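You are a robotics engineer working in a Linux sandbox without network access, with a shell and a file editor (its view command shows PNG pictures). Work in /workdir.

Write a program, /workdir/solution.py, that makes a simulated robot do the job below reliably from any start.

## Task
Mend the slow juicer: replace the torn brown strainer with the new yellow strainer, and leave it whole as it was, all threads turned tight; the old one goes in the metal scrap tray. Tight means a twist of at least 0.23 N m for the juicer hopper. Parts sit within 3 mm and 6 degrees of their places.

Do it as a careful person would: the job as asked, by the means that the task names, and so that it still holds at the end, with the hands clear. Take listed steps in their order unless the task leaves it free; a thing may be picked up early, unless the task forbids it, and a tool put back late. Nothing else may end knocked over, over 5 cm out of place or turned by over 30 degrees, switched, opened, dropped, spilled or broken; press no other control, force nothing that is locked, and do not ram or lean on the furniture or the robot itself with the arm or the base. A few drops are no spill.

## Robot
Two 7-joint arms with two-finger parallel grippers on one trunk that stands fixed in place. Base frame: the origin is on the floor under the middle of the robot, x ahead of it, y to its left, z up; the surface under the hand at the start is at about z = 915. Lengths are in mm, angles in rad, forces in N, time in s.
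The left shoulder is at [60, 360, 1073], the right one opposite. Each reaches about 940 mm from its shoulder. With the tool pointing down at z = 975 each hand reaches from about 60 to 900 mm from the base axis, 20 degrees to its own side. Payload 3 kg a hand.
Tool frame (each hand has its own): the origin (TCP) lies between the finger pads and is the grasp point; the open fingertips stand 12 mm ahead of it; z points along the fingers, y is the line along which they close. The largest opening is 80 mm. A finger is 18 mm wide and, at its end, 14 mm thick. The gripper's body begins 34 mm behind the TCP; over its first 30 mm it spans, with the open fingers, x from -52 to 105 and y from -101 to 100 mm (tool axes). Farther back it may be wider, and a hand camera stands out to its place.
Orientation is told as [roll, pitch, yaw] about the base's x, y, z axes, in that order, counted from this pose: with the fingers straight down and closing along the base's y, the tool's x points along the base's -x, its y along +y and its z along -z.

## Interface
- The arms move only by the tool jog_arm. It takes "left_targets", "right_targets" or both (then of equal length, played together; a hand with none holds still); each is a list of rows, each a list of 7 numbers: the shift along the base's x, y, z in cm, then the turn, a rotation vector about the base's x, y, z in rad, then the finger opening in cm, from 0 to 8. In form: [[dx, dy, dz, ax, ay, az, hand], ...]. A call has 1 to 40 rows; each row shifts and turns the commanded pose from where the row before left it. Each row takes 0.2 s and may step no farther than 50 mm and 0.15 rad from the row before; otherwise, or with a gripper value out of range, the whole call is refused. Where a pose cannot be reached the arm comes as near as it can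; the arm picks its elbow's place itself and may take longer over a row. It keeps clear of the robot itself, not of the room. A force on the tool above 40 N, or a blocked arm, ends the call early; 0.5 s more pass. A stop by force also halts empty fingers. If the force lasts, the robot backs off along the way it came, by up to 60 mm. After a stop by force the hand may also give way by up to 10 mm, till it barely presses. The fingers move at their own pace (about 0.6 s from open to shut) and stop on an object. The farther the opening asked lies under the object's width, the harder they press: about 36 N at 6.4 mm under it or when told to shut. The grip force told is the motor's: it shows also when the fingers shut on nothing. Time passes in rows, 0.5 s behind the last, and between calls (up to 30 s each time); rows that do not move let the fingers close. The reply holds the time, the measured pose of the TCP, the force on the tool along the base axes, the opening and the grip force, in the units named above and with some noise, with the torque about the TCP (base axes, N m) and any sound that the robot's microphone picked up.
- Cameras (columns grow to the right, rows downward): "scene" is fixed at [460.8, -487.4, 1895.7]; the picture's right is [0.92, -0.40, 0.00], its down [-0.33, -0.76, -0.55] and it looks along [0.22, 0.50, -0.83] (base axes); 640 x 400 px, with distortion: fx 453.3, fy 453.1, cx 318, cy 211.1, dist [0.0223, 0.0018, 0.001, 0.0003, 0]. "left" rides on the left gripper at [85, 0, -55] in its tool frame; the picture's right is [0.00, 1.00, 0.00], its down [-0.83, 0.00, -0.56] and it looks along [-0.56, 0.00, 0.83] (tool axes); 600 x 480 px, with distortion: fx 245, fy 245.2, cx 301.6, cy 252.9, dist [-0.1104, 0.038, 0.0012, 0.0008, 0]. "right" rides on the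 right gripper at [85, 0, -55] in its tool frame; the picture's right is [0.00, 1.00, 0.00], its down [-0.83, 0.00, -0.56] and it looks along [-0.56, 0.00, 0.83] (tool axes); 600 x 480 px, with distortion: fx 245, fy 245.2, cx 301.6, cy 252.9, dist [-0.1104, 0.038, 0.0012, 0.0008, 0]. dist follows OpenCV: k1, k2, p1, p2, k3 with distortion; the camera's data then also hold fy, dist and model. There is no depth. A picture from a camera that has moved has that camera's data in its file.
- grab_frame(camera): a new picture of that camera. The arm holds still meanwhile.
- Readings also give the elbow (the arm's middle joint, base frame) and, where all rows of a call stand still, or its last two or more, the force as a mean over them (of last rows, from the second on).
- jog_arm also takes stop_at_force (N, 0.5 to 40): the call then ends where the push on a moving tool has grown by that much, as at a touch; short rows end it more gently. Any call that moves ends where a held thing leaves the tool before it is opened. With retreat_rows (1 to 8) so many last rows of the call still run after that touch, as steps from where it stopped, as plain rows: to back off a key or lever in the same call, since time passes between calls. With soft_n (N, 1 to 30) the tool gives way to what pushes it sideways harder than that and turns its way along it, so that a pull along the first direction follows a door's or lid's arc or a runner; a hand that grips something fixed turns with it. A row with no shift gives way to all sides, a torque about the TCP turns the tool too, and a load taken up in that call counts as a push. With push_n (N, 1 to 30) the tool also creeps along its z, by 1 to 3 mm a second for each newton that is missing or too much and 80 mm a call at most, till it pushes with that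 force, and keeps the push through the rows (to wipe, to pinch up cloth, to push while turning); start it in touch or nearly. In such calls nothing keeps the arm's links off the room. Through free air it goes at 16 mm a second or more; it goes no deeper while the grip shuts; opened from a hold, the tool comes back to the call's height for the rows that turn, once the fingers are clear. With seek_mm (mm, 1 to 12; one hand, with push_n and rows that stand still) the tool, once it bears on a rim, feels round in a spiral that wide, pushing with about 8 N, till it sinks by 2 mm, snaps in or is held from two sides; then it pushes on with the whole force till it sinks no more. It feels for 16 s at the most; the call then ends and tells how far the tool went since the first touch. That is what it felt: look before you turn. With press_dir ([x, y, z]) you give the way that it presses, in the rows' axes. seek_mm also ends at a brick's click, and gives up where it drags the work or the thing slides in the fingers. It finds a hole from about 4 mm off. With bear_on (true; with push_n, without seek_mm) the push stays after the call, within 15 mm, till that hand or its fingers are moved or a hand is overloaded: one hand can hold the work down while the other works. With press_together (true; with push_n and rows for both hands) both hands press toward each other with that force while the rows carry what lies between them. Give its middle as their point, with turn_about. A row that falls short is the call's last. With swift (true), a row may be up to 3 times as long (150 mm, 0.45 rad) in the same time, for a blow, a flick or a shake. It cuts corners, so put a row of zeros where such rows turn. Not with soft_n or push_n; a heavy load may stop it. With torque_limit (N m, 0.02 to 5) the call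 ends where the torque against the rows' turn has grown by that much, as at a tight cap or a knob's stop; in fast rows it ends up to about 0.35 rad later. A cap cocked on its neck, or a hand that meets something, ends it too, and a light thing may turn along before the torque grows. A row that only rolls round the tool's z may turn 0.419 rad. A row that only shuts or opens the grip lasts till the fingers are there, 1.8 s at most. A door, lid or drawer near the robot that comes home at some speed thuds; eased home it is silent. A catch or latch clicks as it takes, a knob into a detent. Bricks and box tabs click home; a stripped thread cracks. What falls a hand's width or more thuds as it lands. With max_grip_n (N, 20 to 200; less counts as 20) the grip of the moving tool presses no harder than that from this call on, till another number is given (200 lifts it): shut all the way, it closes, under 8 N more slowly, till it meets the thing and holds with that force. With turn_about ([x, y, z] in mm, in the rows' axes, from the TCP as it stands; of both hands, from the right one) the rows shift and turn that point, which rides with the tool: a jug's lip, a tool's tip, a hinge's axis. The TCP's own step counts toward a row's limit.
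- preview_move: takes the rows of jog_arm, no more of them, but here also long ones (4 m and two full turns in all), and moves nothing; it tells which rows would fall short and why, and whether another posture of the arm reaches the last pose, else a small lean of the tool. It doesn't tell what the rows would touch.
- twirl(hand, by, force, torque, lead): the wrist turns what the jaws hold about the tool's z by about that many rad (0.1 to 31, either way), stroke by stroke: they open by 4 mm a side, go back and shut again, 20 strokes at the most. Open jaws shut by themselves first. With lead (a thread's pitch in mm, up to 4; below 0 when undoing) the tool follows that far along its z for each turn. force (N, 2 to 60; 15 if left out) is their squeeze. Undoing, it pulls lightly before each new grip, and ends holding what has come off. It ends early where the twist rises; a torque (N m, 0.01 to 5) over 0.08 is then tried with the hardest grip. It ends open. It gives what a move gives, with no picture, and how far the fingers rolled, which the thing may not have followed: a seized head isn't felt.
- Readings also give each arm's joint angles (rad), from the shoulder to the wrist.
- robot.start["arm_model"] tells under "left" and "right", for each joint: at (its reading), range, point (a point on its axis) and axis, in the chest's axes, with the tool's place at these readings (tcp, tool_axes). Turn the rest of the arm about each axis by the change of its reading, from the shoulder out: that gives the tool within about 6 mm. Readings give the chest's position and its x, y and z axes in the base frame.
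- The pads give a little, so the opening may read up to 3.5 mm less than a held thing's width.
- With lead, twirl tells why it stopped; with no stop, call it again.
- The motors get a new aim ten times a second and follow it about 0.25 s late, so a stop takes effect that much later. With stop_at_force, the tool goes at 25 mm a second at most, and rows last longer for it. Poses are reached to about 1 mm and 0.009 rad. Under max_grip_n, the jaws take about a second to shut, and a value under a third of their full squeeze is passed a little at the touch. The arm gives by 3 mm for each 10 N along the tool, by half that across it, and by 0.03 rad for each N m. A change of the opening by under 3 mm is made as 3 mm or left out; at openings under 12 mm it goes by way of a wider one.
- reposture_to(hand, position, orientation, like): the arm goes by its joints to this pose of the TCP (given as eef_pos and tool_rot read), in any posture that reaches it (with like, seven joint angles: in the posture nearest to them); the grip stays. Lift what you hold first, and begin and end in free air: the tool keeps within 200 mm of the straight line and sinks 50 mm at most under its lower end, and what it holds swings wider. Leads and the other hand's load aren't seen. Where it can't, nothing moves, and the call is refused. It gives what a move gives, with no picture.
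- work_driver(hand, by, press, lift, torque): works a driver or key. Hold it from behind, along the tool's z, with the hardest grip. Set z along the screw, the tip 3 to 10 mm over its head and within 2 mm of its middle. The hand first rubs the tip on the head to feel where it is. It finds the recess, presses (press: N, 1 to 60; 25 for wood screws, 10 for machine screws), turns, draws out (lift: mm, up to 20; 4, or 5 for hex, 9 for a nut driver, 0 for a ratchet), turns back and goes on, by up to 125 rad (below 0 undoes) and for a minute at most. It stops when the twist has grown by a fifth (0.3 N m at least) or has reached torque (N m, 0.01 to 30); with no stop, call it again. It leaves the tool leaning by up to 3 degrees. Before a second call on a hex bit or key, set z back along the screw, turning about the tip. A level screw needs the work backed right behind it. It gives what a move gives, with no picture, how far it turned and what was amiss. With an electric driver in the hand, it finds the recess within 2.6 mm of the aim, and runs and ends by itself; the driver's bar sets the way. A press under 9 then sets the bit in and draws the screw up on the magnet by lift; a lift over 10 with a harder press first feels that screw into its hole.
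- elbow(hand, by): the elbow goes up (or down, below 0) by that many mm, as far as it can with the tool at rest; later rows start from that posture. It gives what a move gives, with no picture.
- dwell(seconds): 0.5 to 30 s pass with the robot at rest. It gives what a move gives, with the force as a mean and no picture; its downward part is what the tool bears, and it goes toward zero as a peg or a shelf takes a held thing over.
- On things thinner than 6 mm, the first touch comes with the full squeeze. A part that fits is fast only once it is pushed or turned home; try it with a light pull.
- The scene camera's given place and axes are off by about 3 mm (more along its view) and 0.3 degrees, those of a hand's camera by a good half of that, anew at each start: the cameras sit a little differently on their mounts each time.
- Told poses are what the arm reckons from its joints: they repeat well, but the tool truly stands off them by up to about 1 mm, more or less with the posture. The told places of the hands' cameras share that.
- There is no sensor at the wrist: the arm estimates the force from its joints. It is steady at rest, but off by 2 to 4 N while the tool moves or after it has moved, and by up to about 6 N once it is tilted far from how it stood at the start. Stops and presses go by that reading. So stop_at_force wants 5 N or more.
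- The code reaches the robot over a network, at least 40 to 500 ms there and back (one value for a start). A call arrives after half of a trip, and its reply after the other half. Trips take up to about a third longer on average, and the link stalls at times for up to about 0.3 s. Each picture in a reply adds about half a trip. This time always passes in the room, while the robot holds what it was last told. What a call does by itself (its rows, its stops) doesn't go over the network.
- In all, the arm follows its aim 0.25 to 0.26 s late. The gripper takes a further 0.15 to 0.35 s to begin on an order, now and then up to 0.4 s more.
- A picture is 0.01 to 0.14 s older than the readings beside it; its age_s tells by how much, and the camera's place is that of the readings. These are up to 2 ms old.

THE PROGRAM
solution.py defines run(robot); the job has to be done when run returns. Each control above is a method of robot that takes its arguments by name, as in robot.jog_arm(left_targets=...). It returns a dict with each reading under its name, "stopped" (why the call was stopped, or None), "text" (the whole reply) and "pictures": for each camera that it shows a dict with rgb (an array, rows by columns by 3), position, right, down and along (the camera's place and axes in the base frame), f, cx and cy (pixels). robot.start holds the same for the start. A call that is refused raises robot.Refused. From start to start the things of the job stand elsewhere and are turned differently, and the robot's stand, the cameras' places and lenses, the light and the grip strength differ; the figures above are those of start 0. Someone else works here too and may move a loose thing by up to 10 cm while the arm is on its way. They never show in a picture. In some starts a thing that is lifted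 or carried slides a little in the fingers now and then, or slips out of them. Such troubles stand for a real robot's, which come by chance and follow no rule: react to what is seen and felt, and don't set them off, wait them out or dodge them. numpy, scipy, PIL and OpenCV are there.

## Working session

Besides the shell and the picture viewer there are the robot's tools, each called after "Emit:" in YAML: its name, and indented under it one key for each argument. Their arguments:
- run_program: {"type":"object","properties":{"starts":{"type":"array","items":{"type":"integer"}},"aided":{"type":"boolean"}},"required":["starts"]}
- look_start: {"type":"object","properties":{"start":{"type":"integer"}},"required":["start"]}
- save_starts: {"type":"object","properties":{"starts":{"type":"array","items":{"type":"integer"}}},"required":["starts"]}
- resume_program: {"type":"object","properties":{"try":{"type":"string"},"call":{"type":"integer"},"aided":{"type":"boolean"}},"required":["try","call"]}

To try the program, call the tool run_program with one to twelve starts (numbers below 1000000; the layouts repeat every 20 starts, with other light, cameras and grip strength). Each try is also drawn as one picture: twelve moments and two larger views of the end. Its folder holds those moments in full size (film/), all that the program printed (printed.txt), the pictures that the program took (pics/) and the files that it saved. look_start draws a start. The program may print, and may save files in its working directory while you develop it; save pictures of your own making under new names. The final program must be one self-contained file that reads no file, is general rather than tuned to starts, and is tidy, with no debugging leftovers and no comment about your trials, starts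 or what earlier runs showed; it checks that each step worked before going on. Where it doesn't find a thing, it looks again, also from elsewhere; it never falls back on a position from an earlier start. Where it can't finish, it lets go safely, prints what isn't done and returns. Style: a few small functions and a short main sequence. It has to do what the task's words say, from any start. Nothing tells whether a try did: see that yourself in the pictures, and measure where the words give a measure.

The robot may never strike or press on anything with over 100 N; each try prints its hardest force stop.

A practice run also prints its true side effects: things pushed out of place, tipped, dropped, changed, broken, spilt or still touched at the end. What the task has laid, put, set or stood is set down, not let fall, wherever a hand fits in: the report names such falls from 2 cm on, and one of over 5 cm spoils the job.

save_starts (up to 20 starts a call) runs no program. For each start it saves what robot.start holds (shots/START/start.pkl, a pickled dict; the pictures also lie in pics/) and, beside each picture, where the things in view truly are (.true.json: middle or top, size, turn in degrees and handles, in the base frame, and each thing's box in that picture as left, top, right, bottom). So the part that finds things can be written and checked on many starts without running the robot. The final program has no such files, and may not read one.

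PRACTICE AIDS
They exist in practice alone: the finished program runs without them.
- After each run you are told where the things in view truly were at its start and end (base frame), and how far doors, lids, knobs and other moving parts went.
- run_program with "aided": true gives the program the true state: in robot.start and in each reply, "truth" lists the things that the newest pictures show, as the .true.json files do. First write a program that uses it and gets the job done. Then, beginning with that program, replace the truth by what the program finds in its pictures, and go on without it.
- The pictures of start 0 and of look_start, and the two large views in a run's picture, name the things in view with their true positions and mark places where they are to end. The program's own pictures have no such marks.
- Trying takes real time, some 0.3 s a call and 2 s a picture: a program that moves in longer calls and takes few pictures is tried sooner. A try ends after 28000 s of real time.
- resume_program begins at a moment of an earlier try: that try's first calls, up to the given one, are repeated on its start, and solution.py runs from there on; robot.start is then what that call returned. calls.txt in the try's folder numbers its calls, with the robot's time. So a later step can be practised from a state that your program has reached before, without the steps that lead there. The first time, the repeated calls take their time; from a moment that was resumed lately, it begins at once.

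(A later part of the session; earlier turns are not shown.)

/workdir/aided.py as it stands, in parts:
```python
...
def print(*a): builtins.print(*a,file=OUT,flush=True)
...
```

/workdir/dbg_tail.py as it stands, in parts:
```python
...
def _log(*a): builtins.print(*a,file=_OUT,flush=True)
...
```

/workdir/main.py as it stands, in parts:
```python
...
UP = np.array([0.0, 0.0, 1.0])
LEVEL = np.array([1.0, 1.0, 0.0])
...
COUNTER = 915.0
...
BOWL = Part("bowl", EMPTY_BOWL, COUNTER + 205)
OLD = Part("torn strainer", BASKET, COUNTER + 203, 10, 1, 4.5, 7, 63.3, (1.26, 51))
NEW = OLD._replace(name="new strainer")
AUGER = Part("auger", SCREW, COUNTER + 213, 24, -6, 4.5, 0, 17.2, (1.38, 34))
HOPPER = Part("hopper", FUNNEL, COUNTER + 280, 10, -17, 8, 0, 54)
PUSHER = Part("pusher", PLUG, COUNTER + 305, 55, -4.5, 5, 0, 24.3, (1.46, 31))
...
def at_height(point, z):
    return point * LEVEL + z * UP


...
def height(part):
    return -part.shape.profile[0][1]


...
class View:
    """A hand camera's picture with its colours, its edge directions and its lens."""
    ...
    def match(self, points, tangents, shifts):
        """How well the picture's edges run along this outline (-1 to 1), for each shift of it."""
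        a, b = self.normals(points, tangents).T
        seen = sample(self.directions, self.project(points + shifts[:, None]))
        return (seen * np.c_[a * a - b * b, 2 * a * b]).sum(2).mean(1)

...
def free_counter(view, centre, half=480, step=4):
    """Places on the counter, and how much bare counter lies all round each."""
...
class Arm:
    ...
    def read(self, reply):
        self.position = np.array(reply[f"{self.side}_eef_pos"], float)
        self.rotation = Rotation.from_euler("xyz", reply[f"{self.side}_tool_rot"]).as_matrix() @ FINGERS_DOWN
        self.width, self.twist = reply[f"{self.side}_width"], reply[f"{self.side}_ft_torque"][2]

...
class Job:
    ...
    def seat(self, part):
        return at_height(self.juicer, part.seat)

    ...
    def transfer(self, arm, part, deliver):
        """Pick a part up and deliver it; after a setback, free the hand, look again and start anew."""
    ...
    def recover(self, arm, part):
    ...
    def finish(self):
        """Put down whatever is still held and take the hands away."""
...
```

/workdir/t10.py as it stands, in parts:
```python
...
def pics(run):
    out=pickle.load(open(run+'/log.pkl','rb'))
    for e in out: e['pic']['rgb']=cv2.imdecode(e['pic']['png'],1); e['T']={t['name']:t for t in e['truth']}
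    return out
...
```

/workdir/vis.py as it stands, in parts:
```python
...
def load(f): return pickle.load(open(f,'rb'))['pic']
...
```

View /workdir/pics/m.png

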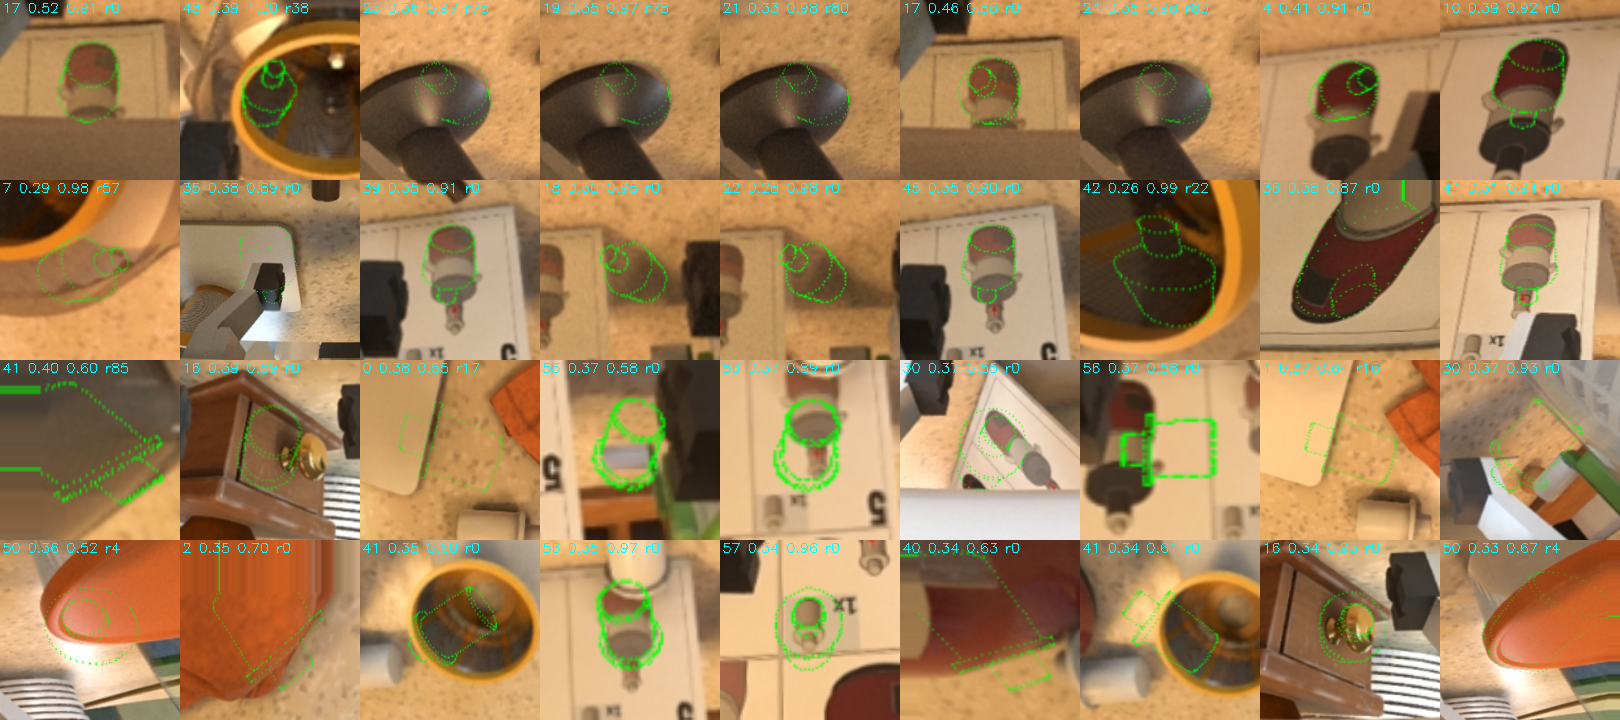

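```bash
cd /workdir && python3 - <<'EOF'
import glob,re,pickle
for r in sorted(glob.glob('runs/02[2-9]_*')):
    try: L=open(r+'/out.txt').read().split('\n')
    except: continue
    for i,l in enumerate(L):
        if l.startswith('INJECT') or 'slipped out' in l:
            prev=[x for x in L[:i] if re.match(r'  \d+ [lr]\d',x)][-1].split()
            part=l.split('the ')[1].split(' slipped')[0] if 'slipped' in l else ' '.join(l.split()[1:3])
            d=pickle.load(open(r+'/log.pkl','rb')); after=[e for e in d if e['call']>int(prev[0])]
            key=[k for k in ('auger','pusher','hopper','new','torn') if k in part][0]
            t=next((t for e in after for t in e['truth'] if key in t['name'] and 'centre' in t),None)
            ends=[x for x in L if x.startswith('SETBACK')]
            if t and t['tilt']>20: print(r[5:],'real' if 'slipped' in l else 'inj',key,prev[0],prev[2],t['centre'],t['tilt'],'|',open(r+'/printed.txt').read().strip().split('\n')[-1][:70])
EOF
```

```text
022_start53 real pusher 32 t=63.9 [729.0, 480.0, 941.0] 84 | Stopped because the pusher was not found. Not done: take the pusher of
026_start0 inj auger 167 t=270.2 [727.0, 147.0, 943.0] 78 | Stopped because the auger could not be pinned down. Not done: fit the 
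026_start1 inj auger 156 t=291.7 [797.0, 182.0, 943.0] 79 | Stopped because the auger is out of reach. Not done: fit the auger; fi
026_start12 inj pusher 212 t=383.2 [827.0, 523.0, 941.0] 84 | Stopped because the left hand did not get where it was sent. Not done:
026_start2 inj auger 165 t=281.1 [676.0, 296.0, 942.0] 81 | Stopped because the auger could not be pinned down. Not done: fit the 
026_start3 inj new 126 t=237.4 [479.0, 395.0, 963.0] 74 | The left hand is not clear: the left hand did not get where it was sen
026_start4 inj pusher 210 t=392.6 [632.0, 667.0, 941.0] 84 | 
026_start5 inj pusher 227 t=355.3 [890.0, 478.0, 941.0] 84 | 
026_start8 inj new 131 t=254.6 [604.0, 317.0, 964.0] 72 | Stopped because the left hand did not get where it was sent. Not done:
027_start11 inj auger 159 t=281.5 [792.0, 139.0, 942.0] 78 | Stopped because the hand has no room at the auger. Not done: fit the a
027_start14 inj auger 89 t=193.8 [695.0, 271.0, 943.0] 78 | setback: injected
027_start15 inj pusher 215 t=407.5 [763.0, 193.0, 941.0] 84 | setback: injected
027_start2 inj pusher 32 t=57.0 [838.0, -234.0, 941.0] 84 | Stopped because the hand has no room at the pusher. Not done: take the
027_start9 inj auger 163 t=312.9 [871.0, 187.0, 942.0] 78 | Stopped because the hand has no room at the auger. Not done: fit the a
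028_start17 inj auger 74 t=133.2 [586.0, 67.0, 1101.0] 51 | Stopped because the hand has no room at the auger. Not done: take the 
028_start18 inj pusher 33 t=56.7 [633.0, 176.0, 941.0] 84 | Stopped because something is in the left hand's way. Not done: take th
028_start19 inj auger 162 t=282.9 [729.0, 82.0, 942.0] 78 | Stopped because something is in the left hand's way. Not done: fit the
028_start22 inj auger 165 t=290.0 [895.0, 420.0, 943.0] 78 | Stopped because something is in the left hand's way. Not done: fit the
028_start9 inj auger 161 t=311.0 [780.0, 160.0, 942.0] 81 | Stopped because something is in the left hand's way. Not done: fit the
029_start11 inj auger 166 t=292.1 [588.0, 189.0, 937.0] 112 | Stopped because the auger was not found. Not done: fit the auger; fit 
029_start28 inj pusher 212 t=378.9 [800.0, 531.0, 941.0] 84 | setback: injected
```

```bash
cd /workdir && cat > mkcases.py <<'EOF'
import pickle,glob,json,cv2,numpy as np,t10
from main import *
C=[('022_start53','pusher',32,0),('026_start0','auger',167,1),('026_start1','auger',156,1),('026_start12','pusher',212,1),('026_start2','auger',165,1),
('026_start3','new',126,1),('026_start4','pusher',210,1),('026_start5','pusher',227,1),('026_start8','new',131,1),('027_start11','auger',159,1),('027_start14','auger',89,0),
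('027_start15','pusher',215,1),('027_start2','pusher',32,0),('027_start9','auger',163,1),('028_start18','pusher',33,0),('028_start19','auger',162,1),('028_start22','auger',165,1),
('028_start9','auger',161,1),('029_start11','auger',166,1),('029_start28','pusher',212,1),('040_start110','auger',162,1),('040_start118','pusher',225,1),('040_start113','pusher',33,0)]
K={'040_start110':{'slow juicer':[616,63.5,0],'juicer pusher':[747,541,0],'juicer hopper':[798,229,0]},'040_start118':{'slow juicer':[543.5,109,0]},'040_start113':{'slow juicer':[574,84,0],'new yellow strainer':[539,371,960]}}
out={}
for run,part,call,back in C:
    t=float([l.split() for l in open(f'runs/{run}/calls.txt')][call-1][1]); views={}
    if run in K:
        T=K[run]; err=np.zeros(3)
        for side in ('right','left'):
            f=sorted(x for x in glob.glob(f'runs/{run}/pics/*_{side}.json') if '000_' not in x)[0]
            j=json.load(open(f)); j['rgb']=cv2.imread(f[:-4]+'png')[...,::-1].copy(); views[side]=j
    else:
        P=t10.pics('runs/'+run); T={}
        for e in P:
            if e['call']<=call:
                T.update({k:x['centre'] for k,x in e['T'].items() if 'centre' in x})
                if e['p'][1]>0 and e['err'].any() and abs(e['width']-63)>4 and 'err0' not in views: views['err0']=e['err']
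        err=views.pop('err0')
        for side,sg in (('right',-1),('left',1)): views[side]={k:v for k,v in next(e for e in P if e['p'][1]*sg>0)['pic'].items() if k!='png'}
    out[run,t]=dict(part=part,back=back,T=T,err=err,views=views)
    print(run,call,t,err.round(1),end='; ')
pickle.dump(out,open('cases.pkl','wb'))
EOF
python3 mkcases.py
cat > res_tail.py <<'EOF'


def _run(robot):
    C = pickle.load(open('/workdir/cases.pkl', 'rb'))
    key = min(C, key=lambda k: abs(k[1] - robot.start['time'])); c = C[key]; _log(key)
    job = Job(robot); arm = job.left; arm.camera_error = c['err']; arm.opening = 0
    for a in (job.left, job.right):
        job.counter[a] = free_counter(View(c['views'][a.side], 80, np.zeros(3)), a.lookouts[0] + [120, 0, 0])
    part = dict(pusher=PUSHER, auger=AUGER, new=NEW)[c['part']]
    job.juicer = np.array(c['T']['slow juicer']) * LEVEL + [0, 1, 0]
    order = [NEW if c['back'] else OLD, AUGER, HOPPER, PUSHER]
    job.poses = {p: (job.seat(p), UP) for p in [BOWL] + order[:order.index(part)]}
    N = {PUSHER: 'juicer pusher', HOPPER: 'juicer hopper', AUGER: 'juicer auger', NEW: 'new yellow strainer'}
    for p in order[order.index(part) + 1:] + ([] if c['back'] else [NEW]):
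        job.poses[p] = at_height(np.array(c['T'][N[p]], float), COUNTER + height(p) + 8 * (p is NEW)), UP
    try:
        job.recover(arm, part)
        job.transfer(arm, part, job.park)
        builtins.print('RECOVERED', key)
    except Setback as e:
        builtins.print('FAILED', key, e)
    job.finish()
EOF
cat main.py dbg_tail.py res_tail.py > solution.py
```

```text
022_start53 32 63.9 [-0.6  2.3 -1.3]; 026_start0 167 270.2 [-2.1 -1.3 -1.1]; 026_start1 156 291.7 [-0.7  0.4 -3.3]; 026_start12 212 383.2 [-1.   0.  -0.5]; 026_start2 165 281.1 [ 0.8  0.5 -4. ]; 026_start3 126 237.4 [ 3.1  1.  -3. ]; 026_start4 210 392.6 [-0.3 -2.5 -3.1]; 026_start5 227 355.3 [-0.7  1.  -4.6]; 026_start8 131 254.6 [ 0.2  0.5 -1.8]; 027_start11 159 281.5 [-1.6 -0.4 -2.1]; 027_start14 89 193.8 [ 0.4  1.7 -1.8]; 027_start15 215 407.5 [ 1.   0.4 -1.3]; 027_start2 32 57.0 [ 0.6  0.5 -4. ]; 027_start9 163 312.9 [-3.3 -0.3  0.6]; 028_start18 33 56.7 [ 0.1  1.9 -1.1]; 028_start19 162 282.9 [-0.6  1.3 -1. ]; 028_start22 165 290.0 [0.4 2.2 1.7]; 028_start9 161 311.0 [-3.4 -0.4  0.7]; 029_start11 166 292.1 [-1.5 -0.4 -2. ]; 029_start28 212 378.9 [ 0.6 -1.2 -4.1]; 040_start110 162 295.2 [0. 0. 0.]; 040_start118 225 399.6 [0. 0. 0.]; 040_start113 33 62.9 [0. 0. 0.]; 
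```

Emit:
resume_program:
  try: "040_start110"
  call: 162
  aided: true

```text
start 110: the program crashed; ended at 295 s after 0 calls; force stops 0; side effects: none; picture: runs/042_start110/film.png
truly, at the start (base frame, mm): slow juicer middle [616.0, 63.0, 1017.0], turned -95.0 degrees; new yellow strainer middle [633.0, 348.0, 960.0], turned 28.0 degrees; juicer pusher middle [616.0, 65.0, 1180.0], turned -95.0 degrees; juicer hopper middle [616.0, 65.0, 1152.0], turned -95.0 degrees; torn brown strainer middle [616.0, 65.0, 1082.0], turned -95.0 degrees; scrap tray top [541.0, -207.0, 919.0], turned -88.0 degrees; small white board middle [609.0, 325.0, 919.0], turned -83.0 degrees; orange t-shirt middle [573.0, 569.0, 947.0], its own corners (two of the hem, then the upper outer ends) [[494.0, 565.0, 916.0], [566.0, 573.0, 916.0], [622.0, 471.0, 916.0], [518.0, 646.0, 916.0]], the middle of its top edge [657.0, 546.0, 920.0], 20% lying open
truly, at the end (base frame, mm): slow juicer middle [616.0, 63.0, 1017.0], turned -95.0 degrees; new yellow strainer middle [617.0, 65.0, 1082.0], turned 10.0 degrees; juicer auger middle [686.0, 406.0, 948.0], turned 115.0 degrees; juicer pusher middle [747.0, 541.0, 955.0], turned -97.0 degrees; juicer hopper middle [798.0, 229.0, 957.0], turned -78.0 degrees; torn brown strainer middle [545.0, -211.0, 955.0], turned -103.0 degrees; scrap tray top [541.0, -207.0, 919.0], turned -88.0 degrees; lid middle [765.0, 660.0, 971.0], turned -90.0 degrees; snap lid tub middle [765.0, 660.0, 944.0], turned -90.0 degrees; salad spinner lid middle [1078.0, 430.0, 1063.0], turned to -0.0 degrees (shut 0.0, open 100.0); small white board middle [609.0, 325.0, 919.0], turned -83.0 degrees; orange t-shirt middle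 [573.0, 569.0, 947.0], its own corners (two of the hem, then the upper outer ends) [[494.0, 565.0, 916.0], [566.0, 573.0, 916.0], [622.0, 471.0, 916.0], [518.0, 646.0, 916.0]], the middle of its top edge [657.0, 546.0, 920.0], 20% lying open; salad spinner basket middle [1080.0, 430.0, 978.0], turned to 0.0 degrees (shut 0.0, open 90.0); salad spinner middle [1080.0, 422.0, 985.0], turned -90.0 degrees; hand coffee mill crank middle [965.0, 710.0, 1084.0], turned to 0.0 degrees (shut 0.0, open 360.0); salad spinner crank middle [1080.0, 275.0, 983.0], turned to -0.0 degrees (shut 0.0, open 360.0)
truly, parts that move: hand coffee mill crank turns from 0 (shut) to 360 (open) degrees: 0 at the start, 0 to 0 on the way, 0 at the end; salad spinner lid turns from 0 (shut) to 100 (open) degrees: -0 at the start, -0 to -0 on the way, -0 at the end; hand coffee mill grounds drawer slides from 0 (shut) to 75 (open) mm: 0 at the start, 0 to 0 on the way, 0 at the end; salad spinner basket turns from 0 (shut) to 90 (open) degrees: 0 at the start, 0 to 0 on the way, 0 at the end; salad spinner crank turns from 0 (shut) to 360 (open) degrees: -0 at the start, -0 to -0 on the way, -0 at the end
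Traceback (most recent call last):
  File "solution.py", line 919, in run
    _rng[0]=np.random.default_rng(int(robot.start['pictures']['scene']['rgb'].sum()))
                                      ~~~~~~~~~~~~~~~~~~~~~~~^^^^^^^^^
KeyError: 'scene'
```

```bash
cd /workdir && sed -i "s/int(robot.start\['pictures'\]\['scene'\]\['rgb'\].sum())/int(next(iter(robot.start['pictures'].values()))['rgb'].sum())/" dbg_tail.py && cat main.py dbg_tail.py res_tail.py > solution.py
```

```text
(no output)
```

Emit:
resume_program:
  try: "040_start110"
  call: 162
  aided: true

```text
start 110: the program crashed; ended at 295 s after 0 calls; force stops 0; side effects: none; picture: runs/043_start110/film.png
truly, at the start (base frame, mm): slow juicer middle [616.0, 63.0, 1017.0], turned -95.0 degrees; new yellow strainer middle [633.0, 348.0, 960.0], turned 28.0 degrees; juicer pusher middle [616.0, 65.0, 1180.0], turned -95.0 degrees; juicer hopper middle [616.0, 65.0, 1152.0], turned -95.0 degrees; torn brown strainer middle [616.0, 65.0, 1082.0], turned -95.0 degrees; scrap tray top [541.0, -207.0, 919.0], turned -88.0 degrees; small white board middle [609.0, 325.0, 919.0], turned -83.0 degrees; orange t-shirt middle [573.0, 569.0, 947.0], its own corners (two of the hem, then the upper outer ends) [[494.0, 565.0, 916.0], [566.0, 573.0, 916.0], [622.0, 471.0, 916.0], [518.0, 646.0, 916.0]], the middle of its top edge [657.0, 546.0, 920.0], 20% lying open
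truly, at the end (base frame, mm): slow juicer middle [616.0, 63.0, 1017.0], turned -95.0 degrees; new yellow strainer middle [617.0, 65.0, 1082.0], turned 10.0 degrees; juicer auger middle [686.0, 406.0, 948.0], turned 115.0 degrees; juicer pusher middle [747.0, 541.0, 955.0], turned -97.0 degrees; juicer hopper middle [798.0, 229.0, 957.0], turned -78.0 degrees; torn brown strainer middle [545.0, -211.0, 955.0], turned -103.0 degrees; scrap tray top [541.0, -207.0, 919.0], turned -88.0 degrees; lid middle [765.0, 660.0, 971.0], turned -90.0 degrees; snap lid tub middle [765.0, 660.0, 944.0], turned -90.0 degrees; salad spinner lid middle [1078.0, 430.0, 1063.0], turned to -0.0 degrees (shut 0.0, open 100.0); small white board middle [609.0, 325.0, 919.0], turned -83.0 degrees; orange t-shirt middle [573.0, 569.0, 947.0], its own corners (two of the hem, then the upper outer ends) [[494.0, 565.0, 916.0], [566.0, 573.0, 916.0], [622.0, 471.0, 916.0], [518.0, 646.0, 916.0]], the middle of its top edge [657.0, 546.0, 920.0], 20% lying open; salad spinner basket middle [1080.0, 430.0, 978.0], turned to 0.0 degrees (shut 0.0, open 90.0); salad spinner middle [1080.0, 422.0, 985.0], turned -90.0 degrees; hand coffee mill crank middle [965.0, 710.0, 1084.0], turned to 0.0 degrees (shut 0.0, open 360.0); salad spinner crank middle [1080.0, 275.0, 983.0], turned to -0.0 degrees (shut 0.0, open 360.0)
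truly, parts that move: salad spinner lid turns from 0 (shut) to 100 (open) degrees: -0 at the start, -0 to -0 on the way, -0 at the end; salad spinner basket turns from 0 (shut) to 90 (open) degrees: 0 at the start, 0 to 0 on the way, 0 at the end; hand coffee mill crank turns from 0 (shut) to 360 (open) degrees: 0 at the start, 0 to 0 on the way, 0 at the end; salad spinner crank turns from 0 (shut) to 360 (open) degrees: -0 at the start, -0 to -0 on the way, -0 at the end
Traceback (most recent call last):
  File "solution.py", line 919, in run
    _rng[0]=np.random.default_rng(int(next(iter(robot.start['pictures'].values()))['rgb'].sum()))
                                      ~~~~^^^^^^^^^^^^^^^^^^^^^^^^^^^^^^^^^^^^^^^^
StopIteration
```

```bash
cd /workdir && cut -c1-150 runs/043_start110/out.txt | head -60
```

```text
(no output)
```

```bash
cd /workdir && ls && wc -l main.py && cat dbg_tail.py && cat res_tail.py
```

```text
L.py
aided.py
ba.pkl
ba.py
cands.pkl
cases.pkl
core.py
dbg_tail.py
e.py
ed.py
exp_tail.py
fallen.pkl
geo.py
held.py
lib.py
main.py
main_v1.py
main_v2.py
main_v3.py
main_v4.py
maps.py
mkcases.py
mont.py
ov.py
pics
res_tail.py
rows.pkl
rs.sh
runs
shots
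solution.py
start0
summ.py
t1.py
t10.py
t11.py
t12.py
t13.py
t14.py
t15.py
t16.py
t17.py
t2.py
t20.py
t21.py
t22.py
t23.py
t24.py
t25.py
t26.py
t3.py
t4.py
t5.py
t6.py
t7.py
t8.py
t9.py
tw_tail.py
vis.py
838 main.py


# ======== practice logging (not part of the final program)
import pickle, time as _time, builtins, traceback
_OUT=open('out.txt','w'); _PICS=[]; _TR={}; _N=[0]
def _log(*a): builtins.print(*a,file=_OUT,flush=True)
class _Spy:
    def __init__(s,r): s._r=r; s.start=r.start; s.Refused=r.Refused
    def __getattr__(s,n):
        def f(**kw):
            r=getattr(s._r,n)(**kw); _N[0]+=1
            for t in r.get('truth') or []: _TR[t['name']]=t
            if n!='grab_frame':
                a='right' if 'right_targets' in kw else 'left'
                k=len(kw.get(a+'_targets',[]))
                ex=[l for l in r['text'].split('\n') if not l.startswith(('time','left','right','chest','stopped','stops so'))]
                _log(f"  {_N[0]} {a[0]}{k} t={r['time']} p={r[a+'_eef_pos']} r={r[a+'_tool_rot']} F={r[a+'_wrist_force']} Tz={r[a+'_ft_torque'][2]} w={r[a+'_width']}",('STOP '+r['stopped'][8:130]) if r['stopped'] else '',ex or '')
            else: s.truth=r.get('truth')
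            return r
        return f
_look=Arm.look
def _l(self):
    v=_look(self); pic=dict(v.picture); pic['png']=cv2.imencode('.png',pic.pop('rgb'))[1]
    _PICS.append(dict(name=str(len(_PICS)),pic=pic,truth=self.robot.truth or [],p=self.position,R=self.rotation,width=self.width,err=self.camera_error,call=_N[0])); _log('  PIC',len(_PICS)-1); return v
Arm.look=_l
_names={v.profile:k for k,v in list(globals().items()) if isinstance(v,Shape)}
_TN={'EMPTY_BOWL':[('slow juicer',103)],'PLUG':[('juicer pusher',40)],'FUNNEL':[('juicer hopper',42.5)],'WHOLE_LID':[('juicer hopper',42.5)],'SCREW':[('juicer auger',36)],'BASKET':[('new yellow strainer',36),('torn brown strainer',36)]}
_bf=best_fit
def best_fit(view,shape,guesses,slack):
    p=_bf(view,shape,guesses,slack); n=_names[shape.profile]
    q=p or _bf(view,shape._replace(least=-9),guesses,slack) if guesses else None
    if q:
        sc=fit(view,shape,*q,slack,())[0]
        er=[q[0]-h*q[1]-_TR[k]['centre'] for k,h in _TN.get(n,[]) if k in _TR]
        _log('  FIT' if p else '  NOFIT',n,'%.2f'%sc,q[0].round(1),np.degrees(q[1][:2]).round(1),'err '+str(min(er,key=np.linalg.norm).round(1)) if er else '')
    else: _log('  NOFIT',n,'no guesses')
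    return p
_lt=locate_tray
def locate_tray(view,centre,half,least):
    sc,m,_=search(view,tray_outline,at_height(centre,TRAY_RIM),half,np.radians(range(0,90,6)))[0]; _log('  TRAY %.2f'%sc,m.round()); return m if sc>least else None
def _wrap(cls,n):
    g=getattr(cls,n)
    def f(self,*a,**k):
        if n!='screw': _log('>',n,*[x.name if isinstance(x,Part) else x.side if isinstance(x,Arm) else x.round(1) for x in a if isinstance(x,(Part,Arm,np.ndarray))])
        try: r=g(self,*a,**k)
        except Setback as e:
            if not getattr(e,'told',0): e.told=1; _log('SETBACK',n,e); builtins.print('setback:',e)
            raise
        if n=='calibrate': _log('  CAL',a[0].camera_error.round(1),self.juicer.round(1))
        if n=='screw': _log('  TWIST %.2f'%r,_TR.get('slow juicer',{}).get('yaw'))
        return r
    setattr(cls,n,f)
for _n in [n for n in vars(Job) if n in ('survey','calibrate','find_again','find_juicer_again','pick','set_down','scrap','insert','tighten','install','recover','finish','put_right')]: _wrap(Job,_n)
_wrap(Arm,'screw')
_run=run
INJECT=[]
_pick=Job.pick; _done=set(); _rng=[None]; _plan={}
def _p(self,arm,part):
    counter=not self.in_juicer(self.poses[part][0])
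    _pick(self,arm,part)
    if part in _done: return
    if counter and part.name in INJECT:
        _done.add(part); a=_rng[0].uniform(0,6.28)
        arm.move(arm.position+15*UP); arm.move(arm.position,turn(0.6*np.array([np.cos(a),np.sin(a),0]))@arm.rotation)
        arm.load=None; arm.fingers(part.loose); arm.move(arm.position+50*UP); _log('INJECT',part.name,a); raise Setback('injected')
    if part.name+(' in' if counter else ' out') in INJECT: _done.add(part); _plan['left']=_rng[0].uniform(20,330)
Job.pick=_p
_jog=Arm.jog
def _j(self,rows,**o):
    if self.load and 'left' in _plan and not o:
        rows=[list(r) for r in rows]
        for k,r in enumerate(rows):
            _plan['left']-=10*np.linalg.norm(r[:3])
            if _plan['left']<0:
                del _plan['left']; part,self.load=self.load,None; rows=rows[:k+4]+[[0]*7]
                for q in rows[k:]: q[6]=part.loose
                self.opening=part.loose; _jog(self,rows); _log('INJECT',part.name,self.position); builtins.print('drop',INJECT,self.position); raise Setback('injected')
    return _jog(self,rows,**o)
Arm.jog=_j
def run(robot):
    _rng[0]=np.random.default_rng(int(next(iter(robot.start['pictures'].values()))['rgb'].sum()))
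    if INJECT: INJECT[:]=[INJECT[_rng[0].integers(len(INJECT))]]
    try: _run(_Spy(robot))
    except Exception: _log(traceback.format_exc()); builtins.print(traceback.format_exc()[-900:])
    finally: pickle.dump(_PICS,open('log.pkl','wb')); _log('END')


def _run(robot):
    C = pickle.load(open('/workdir/cases.pkl', 'rb'))
    key = min(C, key=lambda k: abs(k[1] - robot.start['time'])); c = C[key]; _log(key)
    job = Job(robot); arm = job.left; arm.camera_error = c['err']; arm.opening = 0
    for a in (job.left, job.right):
        job.counter[a] = free_counter(View(c['views'][a.side], 80, np.zeros(3)), a.lookouts[0] + [120, 0, 0])
    part = dict(pusher=PUSHER, auger=AUGER, new=NEW)[c['part']]
    job.juicer = np.array(c['T']['slow juicer']) * LEVEL + [0, 1, 0]
    order = [NEW if c['back'] else OLD, AUGER, HOPPER, PUSHER]
    job.poses = {p: (job.seat(p), UP) for p in [BOWL] + order[:order.index(part)]}
    N = {PUSHER: 'juicer pusher', HOPPER: 'juicer hopper', AUGER: 'juicer auger', NEW: 'new yellow strainer'}
    for p in order[order.index(part) + 1:] + ([] if c['back'] else [NEW]):
        job.poses[p] = at_height(np.array(c['T'][N[p]], float), COUNTER + height(p) + 8 * (p is NEW)), UP
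    try:
        job.recover(arm, part)
        job.transfer(arm, part, job.park)
        builtins.print('RECOVERED', key)
    except Setback as e:
        builtins.print('FAILED', key, e)
    job.finish()
```

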